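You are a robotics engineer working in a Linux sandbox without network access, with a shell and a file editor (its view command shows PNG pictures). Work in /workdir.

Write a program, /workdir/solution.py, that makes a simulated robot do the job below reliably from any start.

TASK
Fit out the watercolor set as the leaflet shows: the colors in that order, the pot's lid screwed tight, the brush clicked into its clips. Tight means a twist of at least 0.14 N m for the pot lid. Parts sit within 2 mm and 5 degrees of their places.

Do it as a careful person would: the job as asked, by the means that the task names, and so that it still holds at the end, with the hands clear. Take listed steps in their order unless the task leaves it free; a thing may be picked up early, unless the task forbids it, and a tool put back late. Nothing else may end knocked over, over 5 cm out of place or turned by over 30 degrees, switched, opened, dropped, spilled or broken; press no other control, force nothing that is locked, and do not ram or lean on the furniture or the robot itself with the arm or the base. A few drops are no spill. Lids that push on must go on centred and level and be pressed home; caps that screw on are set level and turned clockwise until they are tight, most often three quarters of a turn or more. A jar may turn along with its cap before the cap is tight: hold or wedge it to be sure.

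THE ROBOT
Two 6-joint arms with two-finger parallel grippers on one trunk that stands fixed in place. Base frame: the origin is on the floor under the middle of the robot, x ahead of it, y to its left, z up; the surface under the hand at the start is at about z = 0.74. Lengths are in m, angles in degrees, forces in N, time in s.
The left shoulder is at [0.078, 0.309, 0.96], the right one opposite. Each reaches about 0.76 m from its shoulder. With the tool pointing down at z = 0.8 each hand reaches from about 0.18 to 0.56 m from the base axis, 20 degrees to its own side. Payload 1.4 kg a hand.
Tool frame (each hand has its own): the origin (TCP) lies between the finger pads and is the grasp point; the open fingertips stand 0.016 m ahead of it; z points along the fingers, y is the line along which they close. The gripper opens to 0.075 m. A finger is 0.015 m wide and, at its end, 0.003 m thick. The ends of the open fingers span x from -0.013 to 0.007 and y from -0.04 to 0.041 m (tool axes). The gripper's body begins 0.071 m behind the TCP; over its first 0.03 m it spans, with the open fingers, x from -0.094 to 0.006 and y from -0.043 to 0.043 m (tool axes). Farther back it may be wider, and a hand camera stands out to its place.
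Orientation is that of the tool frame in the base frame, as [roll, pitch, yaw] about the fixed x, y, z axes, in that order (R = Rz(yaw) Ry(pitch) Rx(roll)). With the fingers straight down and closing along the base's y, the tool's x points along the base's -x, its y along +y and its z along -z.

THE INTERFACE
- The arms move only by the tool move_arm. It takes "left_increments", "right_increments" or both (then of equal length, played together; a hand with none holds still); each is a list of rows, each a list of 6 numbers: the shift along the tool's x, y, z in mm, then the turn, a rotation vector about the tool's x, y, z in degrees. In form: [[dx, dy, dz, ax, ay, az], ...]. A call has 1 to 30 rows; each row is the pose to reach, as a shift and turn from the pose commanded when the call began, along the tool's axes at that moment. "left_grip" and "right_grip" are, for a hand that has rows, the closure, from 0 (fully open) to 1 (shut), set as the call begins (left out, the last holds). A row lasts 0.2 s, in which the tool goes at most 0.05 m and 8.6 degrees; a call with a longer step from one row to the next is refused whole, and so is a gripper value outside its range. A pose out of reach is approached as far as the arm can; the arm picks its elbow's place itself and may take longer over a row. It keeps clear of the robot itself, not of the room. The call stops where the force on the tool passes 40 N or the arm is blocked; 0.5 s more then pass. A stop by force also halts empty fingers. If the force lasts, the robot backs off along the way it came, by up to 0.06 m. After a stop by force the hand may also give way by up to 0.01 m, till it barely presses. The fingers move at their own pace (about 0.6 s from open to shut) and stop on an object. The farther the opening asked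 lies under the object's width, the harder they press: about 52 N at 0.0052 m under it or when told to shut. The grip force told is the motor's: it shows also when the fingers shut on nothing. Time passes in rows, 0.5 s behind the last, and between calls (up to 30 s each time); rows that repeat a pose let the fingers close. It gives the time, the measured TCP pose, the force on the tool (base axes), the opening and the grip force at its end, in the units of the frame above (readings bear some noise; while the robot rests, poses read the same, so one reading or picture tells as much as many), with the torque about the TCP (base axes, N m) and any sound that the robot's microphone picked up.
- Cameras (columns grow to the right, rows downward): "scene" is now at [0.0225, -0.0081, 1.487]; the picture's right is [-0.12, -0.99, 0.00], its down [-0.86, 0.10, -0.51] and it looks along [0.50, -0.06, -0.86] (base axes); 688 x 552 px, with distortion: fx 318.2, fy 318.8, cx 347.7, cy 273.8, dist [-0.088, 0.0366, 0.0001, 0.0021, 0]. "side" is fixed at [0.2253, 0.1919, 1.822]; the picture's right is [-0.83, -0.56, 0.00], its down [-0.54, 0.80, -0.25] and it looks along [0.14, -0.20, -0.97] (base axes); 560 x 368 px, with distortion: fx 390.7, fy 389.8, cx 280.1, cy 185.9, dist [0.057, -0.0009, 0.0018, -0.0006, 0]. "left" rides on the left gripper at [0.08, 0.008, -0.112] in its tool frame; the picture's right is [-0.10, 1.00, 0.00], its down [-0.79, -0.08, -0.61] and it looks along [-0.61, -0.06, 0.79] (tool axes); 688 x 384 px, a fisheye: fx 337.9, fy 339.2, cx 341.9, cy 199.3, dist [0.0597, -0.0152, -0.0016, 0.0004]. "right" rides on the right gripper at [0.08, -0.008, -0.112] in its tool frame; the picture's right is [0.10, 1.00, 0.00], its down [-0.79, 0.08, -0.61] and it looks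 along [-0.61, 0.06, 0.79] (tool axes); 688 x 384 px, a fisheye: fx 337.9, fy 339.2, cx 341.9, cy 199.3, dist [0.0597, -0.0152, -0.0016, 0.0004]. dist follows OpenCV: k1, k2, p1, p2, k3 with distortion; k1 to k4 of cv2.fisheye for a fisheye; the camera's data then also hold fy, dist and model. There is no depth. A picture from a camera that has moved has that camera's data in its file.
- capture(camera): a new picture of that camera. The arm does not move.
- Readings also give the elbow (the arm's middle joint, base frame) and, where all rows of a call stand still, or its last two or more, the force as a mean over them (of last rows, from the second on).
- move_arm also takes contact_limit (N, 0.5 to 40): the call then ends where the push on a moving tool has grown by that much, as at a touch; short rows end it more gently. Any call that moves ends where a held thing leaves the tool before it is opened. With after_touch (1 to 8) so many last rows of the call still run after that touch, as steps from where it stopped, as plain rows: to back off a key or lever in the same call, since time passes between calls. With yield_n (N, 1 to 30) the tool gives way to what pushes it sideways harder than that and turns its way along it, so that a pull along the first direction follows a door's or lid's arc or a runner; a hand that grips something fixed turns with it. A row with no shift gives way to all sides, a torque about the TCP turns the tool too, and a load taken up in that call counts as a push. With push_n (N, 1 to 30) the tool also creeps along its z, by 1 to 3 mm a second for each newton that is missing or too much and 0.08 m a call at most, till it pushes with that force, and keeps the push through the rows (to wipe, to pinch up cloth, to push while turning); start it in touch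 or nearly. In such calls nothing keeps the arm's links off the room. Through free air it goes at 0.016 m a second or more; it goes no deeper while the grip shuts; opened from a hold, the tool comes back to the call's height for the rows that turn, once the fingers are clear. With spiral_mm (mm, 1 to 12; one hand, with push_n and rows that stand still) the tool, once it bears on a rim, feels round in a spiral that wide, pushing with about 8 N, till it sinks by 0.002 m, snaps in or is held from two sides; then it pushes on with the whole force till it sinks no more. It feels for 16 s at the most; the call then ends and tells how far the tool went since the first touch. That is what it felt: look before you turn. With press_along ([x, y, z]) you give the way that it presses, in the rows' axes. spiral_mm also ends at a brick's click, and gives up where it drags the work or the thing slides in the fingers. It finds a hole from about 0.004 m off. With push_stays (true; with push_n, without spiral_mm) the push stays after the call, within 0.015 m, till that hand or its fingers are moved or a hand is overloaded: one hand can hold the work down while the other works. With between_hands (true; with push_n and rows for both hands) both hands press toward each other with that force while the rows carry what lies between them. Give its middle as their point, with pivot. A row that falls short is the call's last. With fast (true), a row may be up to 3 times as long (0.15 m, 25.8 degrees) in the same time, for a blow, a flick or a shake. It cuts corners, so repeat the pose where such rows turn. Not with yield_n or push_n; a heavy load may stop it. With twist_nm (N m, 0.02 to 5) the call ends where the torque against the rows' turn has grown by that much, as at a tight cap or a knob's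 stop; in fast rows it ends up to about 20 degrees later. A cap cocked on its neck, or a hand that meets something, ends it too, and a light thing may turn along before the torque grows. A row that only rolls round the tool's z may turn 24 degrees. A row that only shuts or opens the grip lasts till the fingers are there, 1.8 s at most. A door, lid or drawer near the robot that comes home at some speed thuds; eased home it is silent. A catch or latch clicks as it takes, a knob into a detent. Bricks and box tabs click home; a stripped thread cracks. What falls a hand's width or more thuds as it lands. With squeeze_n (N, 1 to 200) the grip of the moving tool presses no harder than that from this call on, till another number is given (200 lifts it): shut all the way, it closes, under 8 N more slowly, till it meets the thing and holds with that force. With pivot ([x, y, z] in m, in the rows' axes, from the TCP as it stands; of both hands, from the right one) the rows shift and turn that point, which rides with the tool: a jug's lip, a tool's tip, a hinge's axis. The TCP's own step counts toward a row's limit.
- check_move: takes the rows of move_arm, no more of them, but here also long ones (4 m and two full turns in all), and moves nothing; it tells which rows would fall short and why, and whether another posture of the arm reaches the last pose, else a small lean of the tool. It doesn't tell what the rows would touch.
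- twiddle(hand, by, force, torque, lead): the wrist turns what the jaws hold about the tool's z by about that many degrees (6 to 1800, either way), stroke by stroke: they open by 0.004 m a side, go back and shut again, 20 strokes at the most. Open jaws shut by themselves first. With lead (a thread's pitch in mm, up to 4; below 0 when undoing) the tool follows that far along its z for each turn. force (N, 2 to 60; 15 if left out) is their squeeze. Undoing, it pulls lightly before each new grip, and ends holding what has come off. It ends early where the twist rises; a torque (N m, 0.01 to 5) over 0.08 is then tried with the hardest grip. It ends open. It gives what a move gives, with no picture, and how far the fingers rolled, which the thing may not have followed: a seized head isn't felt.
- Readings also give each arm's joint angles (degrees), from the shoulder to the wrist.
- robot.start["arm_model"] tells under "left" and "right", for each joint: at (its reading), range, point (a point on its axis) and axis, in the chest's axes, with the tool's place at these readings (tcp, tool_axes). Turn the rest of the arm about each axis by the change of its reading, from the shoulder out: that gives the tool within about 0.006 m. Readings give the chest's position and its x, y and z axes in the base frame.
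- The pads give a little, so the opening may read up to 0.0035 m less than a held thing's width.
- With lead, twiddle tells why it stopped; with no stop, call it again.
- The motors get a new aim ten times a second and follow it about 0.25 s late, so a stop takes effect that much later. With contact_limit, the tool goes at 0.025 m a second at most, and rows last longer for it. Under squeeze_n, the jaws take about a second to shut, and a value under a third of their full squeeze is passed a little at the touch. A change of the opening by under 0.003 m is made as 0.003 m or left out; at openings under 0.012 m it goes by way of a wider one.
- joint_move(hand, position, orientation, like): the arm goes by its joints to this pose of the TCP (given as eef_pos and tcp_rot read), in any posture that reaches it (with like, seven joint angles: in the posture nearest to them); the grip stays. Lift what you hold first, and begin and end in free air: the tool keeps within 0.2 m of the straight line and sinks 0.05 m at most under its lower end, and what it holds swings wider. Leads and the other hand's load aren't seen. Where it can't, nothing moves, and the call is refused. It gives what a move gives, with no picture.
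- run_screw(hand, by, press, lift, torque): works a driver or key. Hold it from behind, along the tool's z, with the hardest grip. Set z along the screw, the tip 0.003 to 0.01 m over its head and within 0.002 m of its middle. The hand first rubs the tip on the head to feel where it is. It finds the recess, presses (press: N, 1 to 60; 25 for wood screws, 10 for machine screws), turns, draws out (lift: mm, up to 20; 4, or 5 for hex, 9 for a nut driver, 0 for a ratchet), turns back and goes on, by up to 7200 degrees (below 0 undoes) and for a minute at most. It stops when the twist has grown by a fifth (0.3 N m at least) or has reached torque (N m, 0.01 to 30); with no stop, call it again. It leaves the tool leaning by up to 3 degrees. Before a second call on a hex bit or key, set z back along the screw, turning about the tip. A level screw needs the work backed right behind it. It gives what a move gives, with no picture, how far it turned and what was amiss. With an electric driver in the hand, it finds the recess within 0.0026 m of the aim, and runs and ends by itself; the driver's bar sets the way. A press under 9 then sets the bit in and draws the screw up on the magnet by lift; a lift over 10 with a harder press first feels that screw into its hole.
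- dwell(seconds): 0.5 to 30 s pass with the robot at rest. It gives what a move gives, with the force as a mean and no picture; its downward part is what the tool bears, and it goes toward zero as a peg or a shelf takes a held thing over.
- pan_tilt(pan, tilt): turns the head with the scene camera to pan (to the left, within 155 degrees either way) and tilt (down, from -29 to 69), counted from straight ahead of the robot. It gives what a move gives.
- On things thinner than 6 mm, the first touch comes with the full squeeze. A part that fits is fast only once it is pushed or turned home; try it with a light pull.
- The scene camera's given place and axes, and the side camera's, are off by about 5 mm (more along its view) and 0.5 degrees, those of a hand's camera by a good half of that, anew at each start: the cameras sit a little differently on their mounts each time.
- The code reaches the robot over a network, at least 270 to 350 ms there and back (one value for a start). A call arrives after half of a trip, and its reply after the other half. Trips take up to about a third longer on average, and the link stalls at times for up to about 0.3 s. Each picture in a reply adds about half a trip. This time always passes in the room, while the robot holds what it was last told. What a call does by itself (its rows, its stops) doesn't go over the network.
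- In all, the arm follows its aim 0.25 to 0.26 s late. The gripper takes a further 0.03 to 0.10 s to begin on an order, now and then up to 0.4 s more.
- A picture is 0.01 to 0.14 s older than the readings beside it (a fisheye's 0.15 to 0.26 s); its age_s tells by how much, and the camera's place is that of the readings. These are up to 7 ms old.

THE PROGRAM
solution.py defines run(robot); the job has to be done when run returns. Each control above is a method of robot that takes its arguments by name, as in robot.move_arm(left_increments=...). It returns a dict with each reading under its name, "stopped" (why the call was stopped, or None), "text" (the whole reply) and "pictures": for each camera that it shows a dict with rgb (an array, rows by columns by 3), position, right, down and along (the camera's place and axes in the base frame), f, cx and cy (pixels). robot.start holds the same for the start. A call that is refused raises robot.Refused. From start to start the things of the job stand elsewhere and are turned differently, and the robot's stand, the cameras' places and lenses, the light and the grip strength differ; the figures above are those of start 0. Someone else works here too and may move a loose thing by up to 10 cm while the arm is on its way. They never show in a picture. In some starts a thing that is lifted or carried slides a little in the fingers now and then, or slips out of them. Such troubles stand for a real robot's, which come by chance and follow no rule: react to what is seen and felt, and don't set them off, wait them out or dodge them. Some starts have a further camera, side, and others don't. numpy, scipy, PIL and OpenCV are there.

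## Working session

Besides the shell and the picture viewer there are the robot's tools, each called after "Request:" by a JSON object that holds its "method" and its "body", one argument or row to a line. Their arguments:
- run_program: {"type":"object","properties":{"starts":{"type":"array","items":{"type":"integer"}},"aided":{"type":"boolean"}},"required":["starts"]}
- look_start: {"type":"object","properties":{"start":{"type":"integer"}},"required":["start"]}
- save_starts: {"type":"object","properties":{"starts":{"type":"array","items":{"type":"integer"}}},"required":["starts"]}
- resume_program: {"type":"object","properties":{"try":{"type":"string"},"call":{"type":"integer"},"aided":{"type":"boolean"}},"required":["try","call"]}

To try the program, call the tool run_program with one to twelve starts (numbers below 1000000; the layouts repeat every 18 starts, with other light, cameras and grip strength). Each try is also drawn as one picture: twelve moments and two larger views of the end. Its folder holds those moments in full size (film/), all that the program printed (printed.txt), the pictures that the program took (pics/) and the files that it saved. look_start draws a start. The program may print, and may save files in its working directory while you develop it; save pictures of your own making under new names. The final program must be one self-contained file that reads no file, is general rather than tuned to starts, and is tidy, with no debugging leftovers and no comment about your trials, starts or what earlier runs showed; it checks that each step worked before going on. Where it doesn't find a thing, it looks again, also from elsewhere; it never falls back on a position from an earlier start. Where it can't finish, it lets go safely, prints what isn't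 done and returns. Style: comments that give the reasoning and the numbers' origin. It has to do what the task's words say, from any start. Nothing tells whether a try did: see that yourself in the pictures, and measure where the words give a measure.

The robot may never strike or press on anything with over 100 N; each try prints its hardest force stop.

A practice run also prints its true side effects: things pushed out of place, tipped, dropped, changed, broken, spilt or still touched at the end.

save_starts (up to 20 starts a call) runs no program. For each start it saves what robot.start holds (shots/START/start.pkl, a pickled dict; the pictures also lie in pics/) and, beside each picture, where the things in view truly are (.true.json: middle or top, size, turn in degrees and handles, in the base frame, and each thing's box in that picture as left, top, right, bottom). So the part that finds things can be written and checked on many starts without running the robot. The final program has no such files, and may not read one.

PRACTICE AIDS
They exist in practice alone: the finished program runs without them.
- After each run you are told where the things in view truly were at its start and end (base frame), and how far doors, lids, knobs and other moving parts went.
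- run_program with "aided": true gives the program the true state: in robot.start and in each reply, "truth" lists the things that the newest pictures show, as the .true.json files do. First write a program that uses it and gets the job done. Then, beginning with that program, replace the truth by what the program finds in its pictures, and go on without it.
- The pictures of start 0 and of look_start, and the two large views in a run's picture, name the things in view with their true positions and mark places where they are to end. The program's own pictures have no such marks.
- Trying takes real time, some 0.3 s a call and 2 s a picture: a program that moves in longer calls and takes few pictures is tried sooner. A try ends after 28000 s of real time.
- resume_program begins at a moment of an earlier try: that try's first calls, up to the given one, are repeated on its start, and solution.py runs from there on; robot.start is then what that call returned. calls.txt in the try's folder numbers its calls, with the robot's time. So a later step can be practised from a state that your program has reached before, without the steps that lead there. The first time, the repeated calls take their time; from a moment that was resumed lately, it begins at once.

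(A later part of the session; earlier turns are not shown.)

```bash
cd /workdir && cat src/p5_kin.py src/p6_arm.py src/p7_terrain.py src/p7b_plan.py
```

```text
# ----------------------------------------------------------------------------
# Kinematics: a turning base, three parallel hinges, a wrist yaw and a roll
# ----------------------------------------------------------------------------

class Kinematics:
    """The arm as its motors reckon it. Angles are radians; arrays of poses or angles are fine."""

    MIDDLE = rad([0, 0, 90, 0, 90, 0])      # upper arm upright, forearm and tool straight ahead

    def __init__(self, model, chest):
        moving = [0, 1, 3, 4, 5, 6]         # the third joint of the readings is a dummy
        at = rad(np.array(model["at"])[moving])
        self.low, self.high = rad(np.array(model["range"])[moving]).T
        points, axes = np.array(model["point"])[moving] + chest, unit(np.array(model["axis"])[moving])
        # Carry the joints to the middle posture, where the links' measures can be read off.
        T = np.eye(4)
        for i in range(6):
            point, axis = points[i].copy(), axes[i].copy()
            points[i], axes[i] = apply(T, point), T[:3, :3] @ axis
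            T = T @ about(point, from_twist(np.r_[0, 0, 0, axis * (self.MIDDLE[i] - at[i])]))
        tcp = apply(T, np.array(model["tcp"]) + chest)
        self.sign = np.sign([axes[0, 2], axes[1, 1], axes[2, 1], axes[3, 1], axes[4, 2], axes[5, 0]])
        self.foot = np.array([points[0, 0], points[1:5, 1].mean(), points[1, 2]])
        self.shoulder = points[1, 0] - points[0, 0]
        self.upper = points[2, 2] - points[1, 2]
        self.fore = (points[3] - points[2]) * [1, 0, 1]
        self.wrist = points[4, 0] - points[3, 0]
        self.tool = shift(tcp[0] - points[4, 0], 0, tcp[2] - points[5, 2]) @ ry(90)

    def frames(self, q):
        """The frames of the six joints, then of the tool."""
        a = np.moveaxis((np.asarray(q) - self.MIDDLE) * self.sign, -1, 0)
        links = (self.foot, (self.shoulder, 0, 0), (0, 0, self.upper), self.fore, (self.wrist, 0, 0), (0, 0, 0))
        T, out = np.eye(4), []
        for link, axis, angle in zip(links, (2, 1, 1, 1, 2, 0), a):
            T = T @ shift(link) @ turn(axis, angle)
            out.append(T)
        return out + [T @ self.tool]

    def forward(self, q):
        return self.frames(q)[-1]

    def jacobian(self, q):
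        F = self.frames(q)
        axes = np.array([T[:3, axis] for T, axis in zip(F, (2, 1, 1, 1, 2, 0))]) * self.sign[:, None]
        levers = F[-1][:3, 3] - np.array([T[:3, 3] for T in F[:6]])
        return np.vstack([np.cross(axes, levers).T, axes.T])

    def inverse(self, T):
        """Joint angles with the elbow up; NaN where the pose is out of reach."""
        W = T @ inv(self.tool)
        w = W[..., :3, 3] - self.foot
        base = np.arctan2(w[..., 1], w[..., 0])
        R = turn(2, -base) @ W
        pitch = np.arctan2(-R[..., 2, 0], R[..., 0, 0])
        yaw = np.arcsin(np.clip(R[..., 1, 0], -1, 1))
        R = turn(2, -yaw) @ turn(1, -pitch) @ R
        roll = np.arctan2(R[..., 2, 1], R[..., 1, 1])
        x = np.hypot(w[..., 0], w[..., 1]) - self.shoulder - self.wrist * np.cos(pitch)
        z = w[..., 2] + self.wrist * np.sin(pitch)
        fore, crank = np.linalg.norm(self.fore), np.arctan2(self.fore[0], self.fore[2])
        cosine = (x * x + z * z - self.upper ** 2 - fore ** 2) / (2 * self.upper * fore)
        bend = np.arccos(np.where(np.abs(cosine) <= 1, cosine, np.nan))
        lift = np.arctan2(x, z) - np.arctan2(fore * np.sin(bend), self.upper + fore * np.cos(bend))
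        elbow = bend - crank
        return np.stack([base, lift, elbow, pitch - lift - elbow, yaw, roll], -1) * self.sign + self.MIDDLE

    def room(self, q):
        """Degrees to the nearest end of a joint. Near the stretched elbow (14 degrees) small steps
        of the tool take great turns of the joints, so the elbow's end is put at 20 degrees."""
        low = np.maximum(self.low, rad([-95, -60, 20, -88, 12, -118]))
        high = np.minimum(self.high, rad([95, 118, 168, 88, 168, 118]))
        return np.nan_to_num(np.degrees(np.minimum(q - low, high - q).min(-1)), nan=-99.0)
# ----------------------------------------------------------------------------
# An arm: where it truly is, and how to get it somewhere in spite of soft joints
# ----------------------------------------------------------------------------

class Arm:
    """Poses given to an arm are true poses of the hand (the frame of its fingers) in the base frame.
    q is what the joints read, aim what they were last told."""

    # Measured on the joints, in degrees: how far they trail their aim through friction, how far the
    # link trails the motor through play, and how far it bends for each N m of its own weight.
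    FRICTION = rad([0.2, 0.85, 0.5, 0.55, 0.55, 0.42])
    PLAY = rad([0.15, 0.03, 0, 0, 0.06, 0.04])
    BENDING = rad([0, 0, 0, 0.5, 0.7, 0])
    # How far off the arm's foot, its joints' zeros and the fingers' seat may be.
    DOUBT = np.r_[sigmas((15, 10, 4), (0.3, 0.4, 1.0)), rad([0.5, 0.4, 0.5, 2.5, 2.5, 2.5]), sigmas((0.6, 0.5, 1.2), 0.15)]
    # Under its own weight the whole arm leans back and the shoulder gives.
    USUAL = np.r_[0, 0, -2 * MM, rad([0, -0.7, 0]), rad([0, 0.7, 0, 0, 0, 0]), -1.4 * MM, 0, -1.8 * MM, 0, 0, 0]

    def __init__(self, robot, name):
        self.robot, self.name, self.side = robot, name, SIDE[name]
        self.kin = Kinematics(robot.start["arm_model"][name], np.array(robot.start["chest position"]))
        # The camera's pose in the hand's frame, as the robot's data give it until the fingers are seen.
        u, _, v = np.linalg.svd([[-0.0977 * self.side, -0.787, -0.6092],
                                 [0.9952, -0.0772 * self.side, -0.0599 * self.side], [0, -0.6121, 0.7907]])
        self.lens = pose(u @ v, (0.08, 0.008 * self.side, -0.1123))
        self.errors = self.USUAL
        self.way = np.zeros(6)      # the direction in which each joint last moved
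        self.q = None
        self.note(robot.start)
        self.aim = self.q
        self.lag = np.array([self.FRICTION, self.FRICTION])     # as last seen, turning back and forth
        self.run = np.zeros(6)      # how far each joint has been driven since it last turned round
        self.green = np.zeros(3)

    # -- where the hand is

    def note(self, reply):
        R = Rotation.from_euler("xyz", reply[self.name + "_tcp_rot"], degrees=True).as_matrix()
        q = self.kin.inverse(pose(R, reply[self.name + "_eef_pos"]))
        if np.isnan(q).any():
            q = rad(np.delete(reply[self.name + "_joint angles"], 2))
        if self.q is not None:
            self.way = np.clip(self.way + (q - self.q) / rad(0.15), -1, 1)
        self.q, self.opening = q, reply[self.name + "_opening"]

    def flex(self, q, way, errors):
        """What the links' true angles have over the readings."""
        frames = self.kin.frames(q)
        weight = apply(frames[-1], (-0.044, 0, -0.1))        # the gripper's kilogram
        torque = np.zeros(np.shape(q))
        for joint, axis in ((3, 1), (4, 2)):
            lever = weight - frames[joint][..., :3, 3] + 0.4 * (frames[4] - frames[joint])[..., :3, 3]
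            torque[..., joint] = (np.cross(lever, -9.81 * UP) * frames[joint][..., :3, axis]).sum(-1)
        return errors[6:12] - self.PLAY * way + self.BENDING * torque * self.kin.sign

    def hand_at(self, q, way=0, errors=None):
        errors = self.errors if errors is None else errors
        foot = about(self.kin.foot, from_twist(errors[:6]))
        return foot @ self.kin.forward(q + self.flex(q, way, errors)) @ from_twist(errors[12:])

    @property
    def hand(self):
        return self.hand_at(self.q, self.way)

    def joints_for(self, hand):
        """The readings at which the hand is at a pose (or at each of many); NaN if out of reach."""
        foot = about(self.kin.foot, from_twist(self.errors[:6]))
        links = self.kin.inverse(inv(foot) @ hand @ inv(from_twist(self.errors[12:])))
        return links - self.flex(links - self.errors[6:12], 0, self.errors)

    def calibrate(self, sightings):
        """Fits the errors to (readings, ways, camera's pose, its covariance) from several postures.
        Returns what is left of each, in standard deviations."""
        q, way, seen, spread = (np.array(column) for column in zip(*sightings))
        whiten = np.linalg.cholesky(inv(2 * spread + np.diag(sigmas(0.45, 0.1) ** 2)))

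        def left_over(x):
            twists = [to_twist(T) for T in inv(seen) @ self.hand_at(q, way, self.USUAL + x * self.DOUBT) @ self.lens]
            return np.einsum("nij,ni->nj", whiten, twists)

        x = least_squares(lambda x: np.r_[left_over(x).ravel(), x], np.zeros(18), loss="soft_l1", f_scale=2).x
        self.errors = self.USUAL + x * self.DOUBT
        return np.sqrt((left_over(x) ** 2).mean(1))

    def look(self):
        """A picture from the hand's camera. It is up to 0.26 s old, so the arm must have come to rest."""
        picture = Picture(self.robot.capture(camera=self.name)["pictures"][self.name])
        picture.T, picture.green = self.hand @ self.lens, self.green
        picture.robot = [(inv(self.lens) @ shift(0, side * self.opening / 2, 0), solid)
                         for side, solids in FINGER_SOLIDS.items() for solid in solids]
        picture.border[292:, 150:540] = 1
        return picture

    # -- moving

    def send(self, aims, opening=None, **options):
        """Plays joint aims as rows. Rows count from the last aim, so that is tracked here."""
        aims = np.array(aims)
        for part in np.array_split(aims, (len(aims) - 1) // 20 + 1):
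            steps = inv(self.kin.forward(self.aim)) @ self.kin.forward(part)
            options[self.name + "_increments"] = [(to_twist(T) / sigmas(1, 1)).tolist() for T in steps]
            if opening is not None:
                options[self.name + "_grip"] = float(np.clip(1 - opening / 0.075, 0, 1))
            reply = self.robot.move_arm(**options)
            self.aim = part[-1]
            self.note(reply)
            self.reply = reply
            if reply["stopped"] or any("out of reach" in key for key in reply):
                note(self.name, "stopped:", reply["stopped"], [key for key in reply if "out of reach" in key])
                self.aim = self.q
                raise Trouble("the arm was stopped")
        return reply

    def rows(self, aims, pace=1.0):
        """Fills a path of joint aims out to rows of at most pace times 35 mm and 7 degrees, which
        start and end gently."""
        corners = np.vstack([self.aim, aims])
        places = np.linspace(0, len(corners) - 1, 12 * len(corners))
        fine = np.stack([np.interp(places, np.arange(len(corners)), column) for column in corners.T], 1)
        T = self.kin.forward(fine)
        steps = np.array([to_twist(step) for step in inv(T[:-1]) @ T[1:]])
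        effort = np.maximum(np.linalg.norm(steps[:, :3], axis=1) / 0.035, np.linalg.norm(steps[:, 3:], axis=1) / rad(7))
        effort = np.r_[0, np.cumsum(np.maximum(effort, 1e-6))] / pace
        count = int(np.ceil(effort[-1] + 1.5))
        speed = np.minimum(1, 0.35 * np.minimum(np.arange(1, count + 1), np.arange(count, 0, -1)))
        speed = speed if speed.sum() >= effort[-1] else np.r_[speed[:count // 2], 1, speed[count // 2:]]
        marks = np.cumsum(speed) / speed.sum() * effort[-1]
        return np.stack([np.interp(marks, effort, column) for column in fine.T], 1)

    def leads(self, path):
        """Aims that bring the joints along a path: each runs ahead by its friction."""
        aims, last, lead = [], self.q, self.aim - self.q
        self.run = np.zeros(6)
        for q in path:
            gap = np.where(np.abs(q - last) > rad(0.07), q - last, 0)
            self.run = np.where(gap * self.run < 0, 0, self.run) + gap
            lead = np.where(gap > 0, self.lag[1], np.where(gap < 0, -self.lag[0], lead))
            last = last + gap
            aims.append(last + lead)
        return np.array(aims)

    def learn(self, trust):
        """Notes, after a move through free air, how far the joints that had a run-up trail their aim."""
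        for row, way in enumerate((-1, 1)):
            trail = np.clip(way * (self.aim - self.q), -self.FRICTION, 2.5 * self.FRICTION)
            self.lag[row] += trust * (way * self.run > rad(0.5)) * (trail - self.lag[row])

    def swing(self, path, pace=1.0, **options):
        """Along a path of joint angles, through free air."""
        path = np.array(path)
        rows = self.rows(np.vstack([path[:-1], self.leads(path)[-1]]), pace)
        self.send(np.vstack([rows, rows[-1]]), **options)
        self.learn(0.35)

    def glide(self, *poses, step=6 * MM, **options):
        """In straight lines through the poses, by about a step to a row."""
        line = [self.hand]
        for target in poses:
            twist = to_twist(inv(line[-1]) @ target)
            count = int(np.hypot(np.linalg.norm(twist[:3]), 0.05 * np.linalg.norm(twist[3:])) / step) + 1
            line += list(line[-1] @ from_twist(np.arange(1, count + 1)[:, None] / count * twist))
        path = self.joints_for(np.array(line[1:]))
        if (self.kin.room(path) < -4).any():
            raise Trouble("out of reach")
        # The path is that of the links, which trail the motors by the play.
        links = np.vstack([self.q - self.PLAY * self.way, path])
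        ways = [self.way]
        for gap in np.diff(links, axis=0):
            ways.append(np.where(np.abs(gap) > rad(0.03), np.sign(gap), ways[-1]))
        aims = self.leads(path + self.PLAY * ways[1:])
        return self.send(np.vstack([aims, aims[-1]]), **options)

    def settle(self, target, way, sideways, lengthways):
        """Comes to a pose from the direction `way`. The joints stick and then jump by half a degree, so a
        miss can't be made up from rest: the hand backs off and comes again, knowing how they trail."""
        for _ in range(4):
            self.glide(shift(way * 0.014) @ target, target, step=5 * MM)
            self.learn(0.9)
            miss = (self.hand - target)[:3, 3]
            note("settle", miss / MM)
            if np.linalg.norm(miss - way * (miss @ way)) < sideways and abs(miss @ way) < lengthways:
                break

    def grip(self, opening, **options):
        return self.send([self.aim], opening, **options)

    def restart(self, q):
        """Goes to a posture by the robot's own joint move, which makes the aim known for certain."""
        T = self.kin.forward(q)
        self.note(self.robot.joint_move(hand=self.name, position=T[:3, 3].tolist(),
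                                        orientation=Rotation.from_matrix(T[:3, :3]).as_euler("xyz", degrees=True).tolist()))
        self.aim = q
# ----------------------------------------------------------------------------
# What is in the way
# ----------------------------------------------------------------------------

def hand_points(opening, side):
    """Points on the fingertips, and points on the rest of the gripper and its camera."""
    tips, body = [], []
    for z in (15.85, 13, 10, 6, 2, -3, -9, -16, -25, -37, -50, -62):
        back, thickness = (np.interp(-z, -FINGER[:, 0], FINGER[:, k]) for k in (1, 2))
        half = opening / MM / 2 + np.array([0, thickness])
        across = np.linspace(back, 7, 5 if z > -20 else 7)
        (tips if z > -20 else body).append(grid(across, np.r_[half, -half], [z]))
    body.append(grid(np.linspace(-94, 6, 7), np.linspace(-56, 56, 8), [-71, -101]))
    body.append(grid([-80, -44, -8], [-36, 0, 36], [-135, -170]))
    body.append(np.array([88, 8 * side, -122]) + apply(ry(-37.7), grid(*[[-14, 0, 14]] * 3)))
    body.append(grid([20, 40, 60], [0], [-125]))
    return np.vstack(tips) * MM, np.vstack(body) * MM


class Terrain:
    """The height of whatever stands on each spot of the table."""

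    CELL = 2 * MM
    XS, YS = np.arange(0.0, 1.0, CELL), np.arange(-0.8, 0.8, CELL)

    def __init__(self, heights=None):
        self.heights = np.full((len(self.XS), len(self.YS)), TABLE, np.float32) if heights is None else heights.copy()
        self.grown = {}

    def cells(self, points):
        return (points[..., :2] - (self.XS[0], self.YS[0])) / self.CELL

    def add(self, T, solids):
        for solid in solids:
            corners = apply(T, solid.corners)
            mask = np.zeros(self.heights.shape, np.uint8)
            cv2.fillConvexPoly(mask, cv2.convexHull(np.round(self.cells(corners)[:, ::-1] * 8).astype(np.int32)), 1, shift=3)
            self.heights[mask > 0] = np.maximum(self.heights[mask > 0], corners[:, 2].max())
        self.grown = {}
        return self

    def grown_by(self, margin):
        """The greatest height within margin of each cell."""
        size = 2 * int(round(margin / self.CELL)) + 1
        if size not in self.grown:
            self.grown[size] = cv2.dilate(self.heights, cv2.getStructuringElement(cv2.MORPH_ELLIPSE, (size, size)))
        return self.grown[size]

    def under(self, points, margin):
        i, j = np.moveaxis(np.round(self.cells(np.nan_to_num(points))).astype(int), -1, 0)
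        return self.grown_by(margin)[np.clip(i, 0, len(self.XS) - 1), np.clip(j, 0, len(self.YS) - 1)]

    def clearance(self, poses, points, margin):
        """How high the points, carried by each pose, stay over everything within margin."""
        placed = apply(poses, points)
        return (placed[..., 2] - self.under(placed, margin)).min(-1)


def furnishings(picture):
    """The leaflet, the wall and the shirts: large patches in the head's picture that are neither green
    nor wood. Seen from above and the front, each such patch covers the thing's foot."""
    terrain = Terrain()
    spots = grid(Terrain.XS, Terrain.YS, [TABLE])
    plan = tones(sample(picture.smooth, picture.project(spots))).reshape(len(Terrain.XS), -1, 3)
    plan = plan - np.median(plan[plan[..., 0] < np.percentile(plan[..., 0], 10)], 0)
    yellow = (plan[..., 0] > 0.15) & (plan[..., 1] > 0.5)
    green = cv2.morphologyEx((plan[..., 0] < 0.07).astype(np.uint8), cv2.MORPH_OPEN, np.ones((15, 15), np.uint8))
    _, patches, stats, _ = cv2.connectedComponentsWithStats(green * (plan[..., 2] > -0.9))
    large = np.isin(patches, 1 + np.flatnonzero(stats[1:, cv2.CC_STAT_AREA] > 0.1 * stats[1:, cv2.CC_STAT_AREA].max()))
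    top = cv2.fillConvexPoly(np.zeros_like(green), cv2.convexHull(cv2.findNonZero(large.astype(np.uint8))), 1)
    pale = (plan[..., 0] > 0.08) & (plan[..., 1] < 0.02) & (Terrain.XS[:, None] > 0.55) & (top > 0)
    for mask, height in ((yellow, 0.07), (pale, 0.35)):
        thick = cv2.morphologyEx(mask.astype(np.uint8), cv2.MORPH_OPEN, np.ones((3, 3), np.uint8))
        outlines, _ = cv2.findContours(thick, cv2.RETR_EXTERNAL, cv2.CHAIN_APPROX_SIMPLE)
        filled = cv2.drawContours(np.zeros_like(thick), outlines, -1, 1, -1)
        filled = cv2.morphologyEx(filled, cv2.MORPH_CLOSE, np.ones((9, 9), np.uint8))
        large = cv2.morphologyEx(filled, cv2.MORPH_OPEN, cv2.getStructuringElement(cv2.MORPH_ELLIPSE, (31, 31)))
        terrain.heights[large > 0] = TABLE + height
    return terrain


def clear_of_robot(poses, points):
    """How far the points stay from the robot's own platform, mast and shoulders."""
    x, y, z = np.moveaxis(apply(poses, points), -1, 0)
    return np.min([np.maximum(x - 0.17, z - 0.86), np.hypot(x, y) - 0.09, np.hypot(x - 0.06, np.abs(y) - 0.3) - 0.07], 0).min(-1)


def route(arm, goal, terrain, load=None, height=12 * MM):
    """A path of joint angles from where the arm is to a pose, lifted as far as it takes to keep
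    the hand and its load that height over everything on the way. None if there is none."""
    points = np.vstack([*hand_points(arm.opening, arm.side), *([] if load is None else [load])])
    ends = np.array([arm.hand, goal])
    allowed = np.minimum(terrain.clearance(ends, points, 8 * MM) - MM, height)
    for lift in (0, 0.015, 0.03, 0.05, 0.08, 0.12, 0.17):
        level = ends[:, 2, 3].min() + lift
        over = shifts(np.maximum(level - ends[:, 2, 3], 0)[:, None] * UP) @ ends
        down = arm.joints_for(shifts(np.linspace(1, 0, 4)[:, None] * (over[1] - goal)[:3, 3]) @ goal)
        up = arm.joints_for(shifts(np.linspace(0, 1, 4)[:, None] * (over[0] - ends[0])[:3, 3]) @ ends[0])
        across = up[-1] + np.linspace(0, 1, 40)[:, None] * (down[0] - up[-1])
        if np.isnan(across).any() or arm.kin.room(down).min() < -3:
            continue
        poses = arm.hand_at(across)
        # Close to either end the hand may be as low as it is there.
        away = np.array([np.linalg.norm(apply(poses, points) - apply(T, points), axis=-1).max(-1) for T in over])
        needed = np.minimum(height, (allowed[:, None] + np.maximum(away - 4 * MM, 0)).min(0))
        if (terrain.clearance(poses, points, 8 * MM) >= needed).all() and clear_of_robot(poses, points).min() > -0.01:
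            return np.vstack([up[1:], across[4:-1:5], down])
    return None
def approach(hand):
    """The way in which a hand comes to a part: from above, square to the line on which it closes."""
    return unit(UP - hand[..., :3, 1] * hand[..., 2, 1, None])


def effort(arm, hands, opening, terrain, raised=0.0):
    """How awkward each of many poses of the hand is, with these fingers; infinite if it can't be had.
    The fingertips need to be clear only from the height `raised` on."""
    cost = np.full(len(hands), np.inf)
    able = np.flatnonzero((hands[:, 2, 2] < -0.45) & (np.abs(hands[:, 2, 1]) < 0.65))
    room = np.min([arm.kin.room(arm.joints_for(shifts(approach(hands[able]) * height) @ hands[able]))
                   for height in (0, 0.04)], 0)
    able, room = able[room > 2], room[room > 2]
    hands = hands[able]
    tips, body = hand_points(opening, arm.side)
    lifted = shift(0, 0, raised) @ hands
    free = (terrain.clearance(lifted, tips, 2 * MM) > 0.5 * MM) & (terrain.clearance(hands, body, 4 * MM) > 3 * MM)
    free &= clear_of_robot(hands, body) > 0.01
    cramped = (terrain.clearance(lifted, tips, 6 * MM) < 0.5 * MM) * 1.0 + (terrain.clearance(hands, body, 14 * MM) < 10 * MM) * 2.0
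    # The camera sees the fingertips' surroundings best from steeply above.
    grazing = angle_between(hands[:, :3, :3] @ (arm.lens[:3, 3] - (0, 0, 0.012)), UP)
    awkward = (np.maximum(grazing - 30, 0) / 30) ** 2 + (angle_between(hands[:, :3, 2], -UP) / 45) ** 2 \
        + (hands[:, 2, 1] / 0.3) ** 2 + (np.maximum(15 - room, 0) / 8) ** 2 + cramped
    cost[able[free]] = awkward[free]
    return cost


def efforts(arm, part, grasps, poses, terrain, placing):
    """For each grasp and each pose of the part, the least effort and the symmetry that gives it."""
    costs = []
    for grasp in grasps:
        hands = poses[:, None] @ part.symmetries @ grasp.hand
        opening = grasp.width + 2 * (min(grasp.slack, 4 * MM) if placing else max(grasp.slack, 3 * MM))
        costs.append(effort(arm, hands.reshape(-1, 4, 4), opening, terrain, 2 * MM * placing).reshape(hands.shape[:2]))
    return np.min(costs, 2), np.argmin(costs, 2)


class Transfer:
    """An arm takes a part, which lies at `start` as the grasp sees it, and sets it down at `end`."""

    def __init__(self, cost, arm, grasp, start, end):
        self.cost, self.arm, self.grasp, self.start, self.end = cost, arm, grasp, start, end


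def transfers(arms, part, ends, terrain):
    """The best way, or None, to take the part from where it lies to each of the poses."""
    best = [None] * len(ends)
    for arm in arms:
        taking, turned = efforts(arm, part, part.grasps, part.T[None], terrain, False)
        able = np.flatnonzero(np.isfinite(taking[:, 0]))
        if not len(able):
            continue
        grasps = [part.grasps[i] for i in able]
        placing, turned_end = efforts(arm, part, grasps, ends, terrain, True)
        total = 0.6 * taking[able] + placing + [[grasp.cost] for grasp in grasps]
        for k, i in enumerate(total.argmin(0)):
            if total[i, k] < (best[k].cost if best[k] else np.inf):
                best[k] = Transfer(total[i, k], arm, grasps[i], part.T @ part.symmetries[turned[able[i], 0]],
                                   ends[k] @ part.symmetries[turned_end[i, k]])
    return best
```

```bash
cd /workdir && cat src/p8_bench.py src/p9_job.py
```

```text
# ----------------------------------------------------------------------------
# The bench: what is known about the scene, and looking at it
# ----------------------------------------------------------------------------

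class Bench:
    def __init__(self, robot):
        self.robot = robot
        self.arms = [Arm(robot, name) for name in SIDE]
        self.block = None
        self.fixed = Terrain()
        self.parts = []
        self.busy = None            # the arm that is out over the table
        self.pictures = []
        self.top = None             # the cells of the table's top

    def terrain(self, without=None):
        terrain = Terrain(self.fixed.heights).add(self.block, BLOCK.solids)
        for part in self.parts:
            if part is not without and part.T is not None:
                terrain.add(part.T, [CAKE_CORE] if part.seat is not None and part.shape is CAKE else part.shape.solids)
        return terrain

    def unexplored(self):
        """The terrain while the loose things aren't known: none is taller than the pot on a board."""
        return Terrain(np.maximum(self.fixed.heights, TABLE + 0.06))

    @staticmethod
    def rest_pose(arm):
        return hand_pose((0.22, 0.5 * arm.side, 0.97), 50 * arm.side)

    def travel(self, arm, goal, terrain, load=None, **options):
        """Brings an arm to a pose, once the other is out of its way."""
        if self.busy not in (None, arm):
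            self.park(self.busy)
        self.busy = arm
        path = route(arm, goal, terrain, load)
        if path is None:
            raise Trouble("no way there")
        arm.swing(path, **options)

    def park(self, arm):
        self.travel(arm, self.rest_pose(arm), self.terrain() if self.parts else self.unexplored())
        arm.restart(arm.q)
        self.busy = None

    @staticmethod
    def airy(arm, poses, terrain):
        """Those of the poses that the arm can take with room to spare, and their joint angles."""
        poses = poses[arm.kin.room(arm.joints_for(poses)) > 6]
        points = np.vstack(hand_points(0.075, arm.side))
        poses = poses[(terrain.clearance(poses, points, 25 * MM) > 15 * MM) & (clear_of_robot(poses, points) > 0.02)]
        return poses, arm.joints_for(poses)

    def viewpoints(self, arm, target, terrain, distances, pitches):
        """Poses from which the target shows clear of the fingers, and their joint angles."""
        yaw, pitch, distance = grid(np.arange(-180, 180, 15), pitches, distances).T
        poses = hand_pose((0, 0, 0), yaw, pitch)
        cameras = poses @ arm.lens
        sight = cameras[:, :3, :3] @ unit(np.array([0, -0.25, 1]))
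        poses[:, :3, 3] = target - distance[:, None] * sight - cameras[:, :3, 3]
        return self.airy(arm, poses, terrain)

    def survey(self, arm, spots, count, terrain, pictures):
        """Adds to the pictures those that best show what they leave unseen of the spots."""
        x, y, z, yaw, pitch = grid(np.arange(0.22, 0.7, 0.045), np.arange(-0.1, 0.5, 0.05) * arm.side, (0.86, 0.92),
                                   np.arange(-150, 151, 30), (-20, 0, 20)).T
        poses, q = self.airy(arm, shifts(np.c_[x, y, z]) @ hand_pose((0, 0, 0), yaw, pitch), terrain)
        sample_view = pictures[-1]
        worth = np.array([sample_view.worth(spots, T @ arm.lens) for T in poses])
        seen, chosen = sum(picture.worth(spots) for picture in pictures), []
        for _ in range(count):
            chosen.append(np.exp(-seen - worth).sum(1).argmin())
            seen = seen + worth[chosen[-1]]
            worth[np.linalg.norm(poses[:, :3, 3] - poses[chosen[-1], :3, 3], axis=1) < 0.04] = 0
        while chosen:
            nearest = min(chosen, key=lambda i: np.abs(q[i] - arm.q).max())
            chosen.remove(nearest)
            self.travel(arm, poses[nearest], terrain)
            pictures.append(arm.look())

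    def calibrate(self, arm):
        """Looks at the block from postures as unlike as can be, to learn where the hand truly is."""
        terrain = self.unexplored()
        poses, q = self.viewpoints(arm, self.block[:3, 3], terrain, (0.21, 0.25, 0.29, 0.33), (-15, 0, 10, 20, 30, 40))
        chosen = [np.abs(q - np.median(q, 0)).sum(1).argmin()]
        while len(chosen) < min(8, len(q)):
            chosen.append(np.linalg.norm((q[:, None] - q[chosen]) * (2, 2, 2, 2, 2, 1), axis=-1).min(1).argmax())
        sightings = []
        for i in chosen[:1] + sorted(chosen[1:], key=lambda i: q[i, 5]):
            self.travel(arm, poses[i], terrain, opening=0.075)
            picture = arm.look()
            if not sightings:
                arm.lens = lens_from_fingers(arm.lens, [(picture, arm.opening)])
            fit = block_in_view(picture, self.block, 8 if len(sightings) < 1 else 4)
            if fit.support > 0.55 and fit.seen > 100:
                seen = inv(picture.T) @ fit.T
                sightings.append((arm.q, arm.way, self.block @ inv(seen), adjoint(seen) @ fit.spread @ adjoint(seen).T))
                left_over = arm.calibrate(sightings)
                picture.T = sightings[-1][2]
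                self.pictures.append(picture)
        return len(sightings) >= 5 and np.sort(left_over)[-2] < 2.5

    def set_up(self):
        for arm in self.arms:
            arm.restart(arm.joints_for(self.rest_pose(arm)))
        self.robot.pan_tilt(pan=0, tilt=58)
        scene = Picture(self.robot.capture(camera="scene")["pictures"]["scene"])
        self.block = block_in_scene(scene).T
        self.fixed = furnishings(scene)

    def explore(self):
        """Calibrates each arm and looks over its side of the table. Then finds the boards and the parts."""
        for arm in self.arms:
            first = len(self.pictures)
            if not self.calibrate(arm):
                raise Trouble("the hand's camera doesn't show the block")
            spots = grid(np.arange(0.2, 0.73, 0.03), np.arange(-0.03, 0.49, 0.03) * arm.side, [TABLE])
            self.survey(arm, spots[self.fixed.under(spots, 0) < TABLE + 0.01], 6, self.unexplored(), self.pictures)
            arm.green[:] = table_green(self.pictures[first:])
        plan = plan_view(self.pictures, TABLE + 8 * MM)
        self.top = table_top(plan) & (self.fixed.heights < TABLE + 0.01)
        for T, solids in boards_in(plan, self.top & (Terrain().add(self.block, BLOCK.solids).grown_by(8 * MM) < TABLE + MM)):
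            self.fixed.add(T, solids)
        self.parts = make_parts()
        locate(self.parts, self.pictures, self.terrain(), self.top)
# ----------------------------------------------------------------------------
# The job
# ----------------------------------------------------------------------------

def raised(T, height):
    return shift(0, 0, height) @ T


class Job(Bench):
    def screens(self, *without):
        """The solids of the parts on the block, which hide edges from the camera."""
        return [(part.T, solid) for part in self.parts if part.seat is not None and part not in without
                for solid in part.shape.solids]

    def take(self, part, move):
        """Picks a part up. Returns its pose in the hand's frame, as the grasp sees it."""
        arm, grasp = move.arm, move.grasp
        spin = inv(part.T) @ move.start
        hand = move.start @ grasp.hand
        way = approach(hand)
        self.travel(arm, shift(way * 0.032) @ hand, self.terrain(), opening=grasp.width + 2 * max(grasp.slack, 3 * MM))
        picture = arm.look()
        fit = part.fit(part.T, part.pictures[:3] + [picture], radii=(8, 5, 3, 2, 2), wobble=sigmas(1.5, 0.3))
        note("take", part.name, arm.name, "w %.0f" % (grasp.width / MM), "merit %.2f %.2f" % (fit.merit, fit.last_merit),
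             to_twist(inv(part.T) @ fit.T) / sigmas(1, 1), "foot %.1f" % (apply(fit.T, part.corners)[:, 2].min() / MM))
        show("take", picture, (part.shape, fit.T))
        if fit.last_merit < 0.42:
            part.T = None
            raise Trouble("the %s isn't where it was" % part.name)
        part.T = fit.T
        hand = fit.T @ spin @ grasp.hand
        arm.settle(hand, way, 2.5 * MM, 1.2 * MM)
        note("at grasp", to_twist(inv(hand) @ arm.hand) / sigmas(1, 1))
        arm.grip(0.0, squeeze_n=30)
        note("closed %.1f" % (arm.opening / MM), arm.reply[arm.name + "_gripper_force"], to_twist(inv(hand) @ arm.hand) / sigmas(1, 1))
        if abs(arm.opening - grasp.width + MM) > 3 * MM:
            arm.grip(grasp.width + 2 * grasp.slack)
            arm.glide(shift(way * 0.032) @ hand)
            raise Trouble("the %s isn't in the fingers" % part.name)
        # The pads square the part up and centre it; only its place between them is as the hand came to it.
        miss = to_twist(inv(arm.hand) @ hand) * (1, 0, 1, 0, 1, 0)
        part.T = None
        return from_twist(miss) @ inv(grasp.hand)

    def in_hand(self, part, arm, picture, held):
        """The part's pose in the hand's frame, fitted in a picture."""
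        T = arm.hand @ held
        to_hand = adjoint(held)
        prior = (T, to_hand.T @ np.diag(sigmas((2, 0.4, 2), (0.8, 4, 0.8)) ** -2.0) @ to_hand)
        return part.fit(T, [picture], prior, radii=(6, 4, 3, 2, 2), wobble=sigmas(0.01, 0.01))

    def sight(self, picture, base, screens):
        """The pose, in this picture, of the block and of the part `base` on it, if any."""
        fit = Fit(BLOCK, self.block, [picture], loosely(self.block, 4, 0.6), (10, 7, 5, 3, 2, 2), screens, sigmas(0.01, 0.01))
        return fit

    @staticmethod
    def slant(part, side, tilt, across, height):
        """The part's pose in its seat's frame: a share of its full tilt, with the corner on that side
        lowest; moved toward that side and lifted (mm). In full the far edges are 3.3 mm higher."""
        half = part.corners[part.corners[:, 2] < MM, :2].max(0)
        square = part.shape in (CAKE, RACK)
        side = np.array(side) if square else unit(np.array(side))
        x, y = side * np.maximum(1.65 * MM / half, rad(2.5)) * tilt
        return shift(np.r_[side * across, height] * MM) @ about(np.r_[side * half, 0], from_twist(np.array([0, 0, 0, -y, x, 0])))

    def put(self, part, move, held, seat):
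        """Sets the part into its seat (block's frame). The hollows leave under 1 mm a side and have no
        lead-in, and the arm can't be aimed that well. So the part comes corner first, sloping down toward
        the hollow's corner till the walls stop it, and is levelled there: that catches 2.5 mm either way."""
        arm, grasp = move.arm, move.grasp
        spin = inv(self.block @ seat) @ move.end
        terrain = self.terrain()
        sides = [(1, 1), (1, -1)] + [(-1, 1), (-1, -1)] * (part.shape is not CAKE)
        starts = np.array([self.block @ seat @ self.slant(part, side, 1, -4.5, 7) @ spin @ inv(held) for side in sides])
        costs = effort(arm, starts, grasp.width, terrain, 5 * MM)
        side = sides[costs.argmin()]
        note("put", side, costs)
        self.travel(arm, raised(starts[costs.argmin()], 12 * MM), terrain, apply(held, part.corners))
        picture = arm.look()
        fit = self.in_hand(part, arm, picture, held)
        screens = self.screens() + [(fit.T, solid) for solid in part.shape.solids]
        block = self.sight(picture, None, screens)
        now = inv(arm.hand) @ fit.T
        note("hover merit %.2f %.2f block %.2f/%d" % (fit.support, fit.merit, block.support, block.seen), "held", to_twist(now @ inv(held)) / sigmas(1, 1),
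             "block", to_twist(inv(self.block) @ block.T) / sigmas(1, 1))
        show("hover", picture, (part.shape, fit.T), (BLOCK, block.T, screens))
        goal = block.T @ seat @ spin @ inv(now)
        path = [block.T @ seat @ self.slant(part, side, *key) @ spin @ inv(now)
                for key in ((1, -6, 13), (1, -4.5, 7), (1, 4, -1.5), (1, 7, -4), (0, 5, -5), (0, 0, -4))]
        arm.glide(*path, step=2.5 * MM)
        note("down", to_twist(inv(block.T @ seat @ spin) @ arm.hand @ now) / sigmas(1, 1), arm.reply[arm.name + "_force"])
        picture = arm.look()
        fit = self.in_hand(part, arm, picture, now)
        block = self.sight(picture, None, screens)
        note("seen", to_twist(inv(block.T @ seat @ spin) @ fit.T) / sigmas(1, 1))
        show("down", picture, (part.shape, fit.T), (BLOCK, block.T, screens))
        arm.grip(grasp.width + 2 * min(grasp.slack, 4 * MM))
        arm.glide(raised(goal, 0.03))
        part.seat = seat
        part.T = self.block @ seat
        picture = arm.look()
        block = self.sight(picture, None, self.screens())
        fit = part.fit(block.T @ seat, [picture], radii=(4, 3, 2, 2), wobble=sigmas(0.01, 0.01))
        note("after merit %.2f" % fit.merit, to_twist(inv(block.T @ seat) @ fit.T) / sigmas(1, 1))
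        show("after", picture, (part.shape, fit.T), (BLOCK, block.T, self.screens()))

    def seats(self):
        racks = [shift(x * MM, y * MM, BLOCK_FLOOR * MM) for x, y in POCKETS]
        cakes = [rack @ shift(x * MM, 0, RACK_FLOOR * MM) for rack in racks for x in CELLS]
        pot, dish = (shift(x * MM, y * MM, BLOCK_FLOOR * MM) for x, y in (POT_RECESS, DISH_RECESS))
        return racks + cakes + [pot, raised(pot, 36 * MM), dish, shift(0.010, -0.064, 0.027) @ ry(-90)]
```

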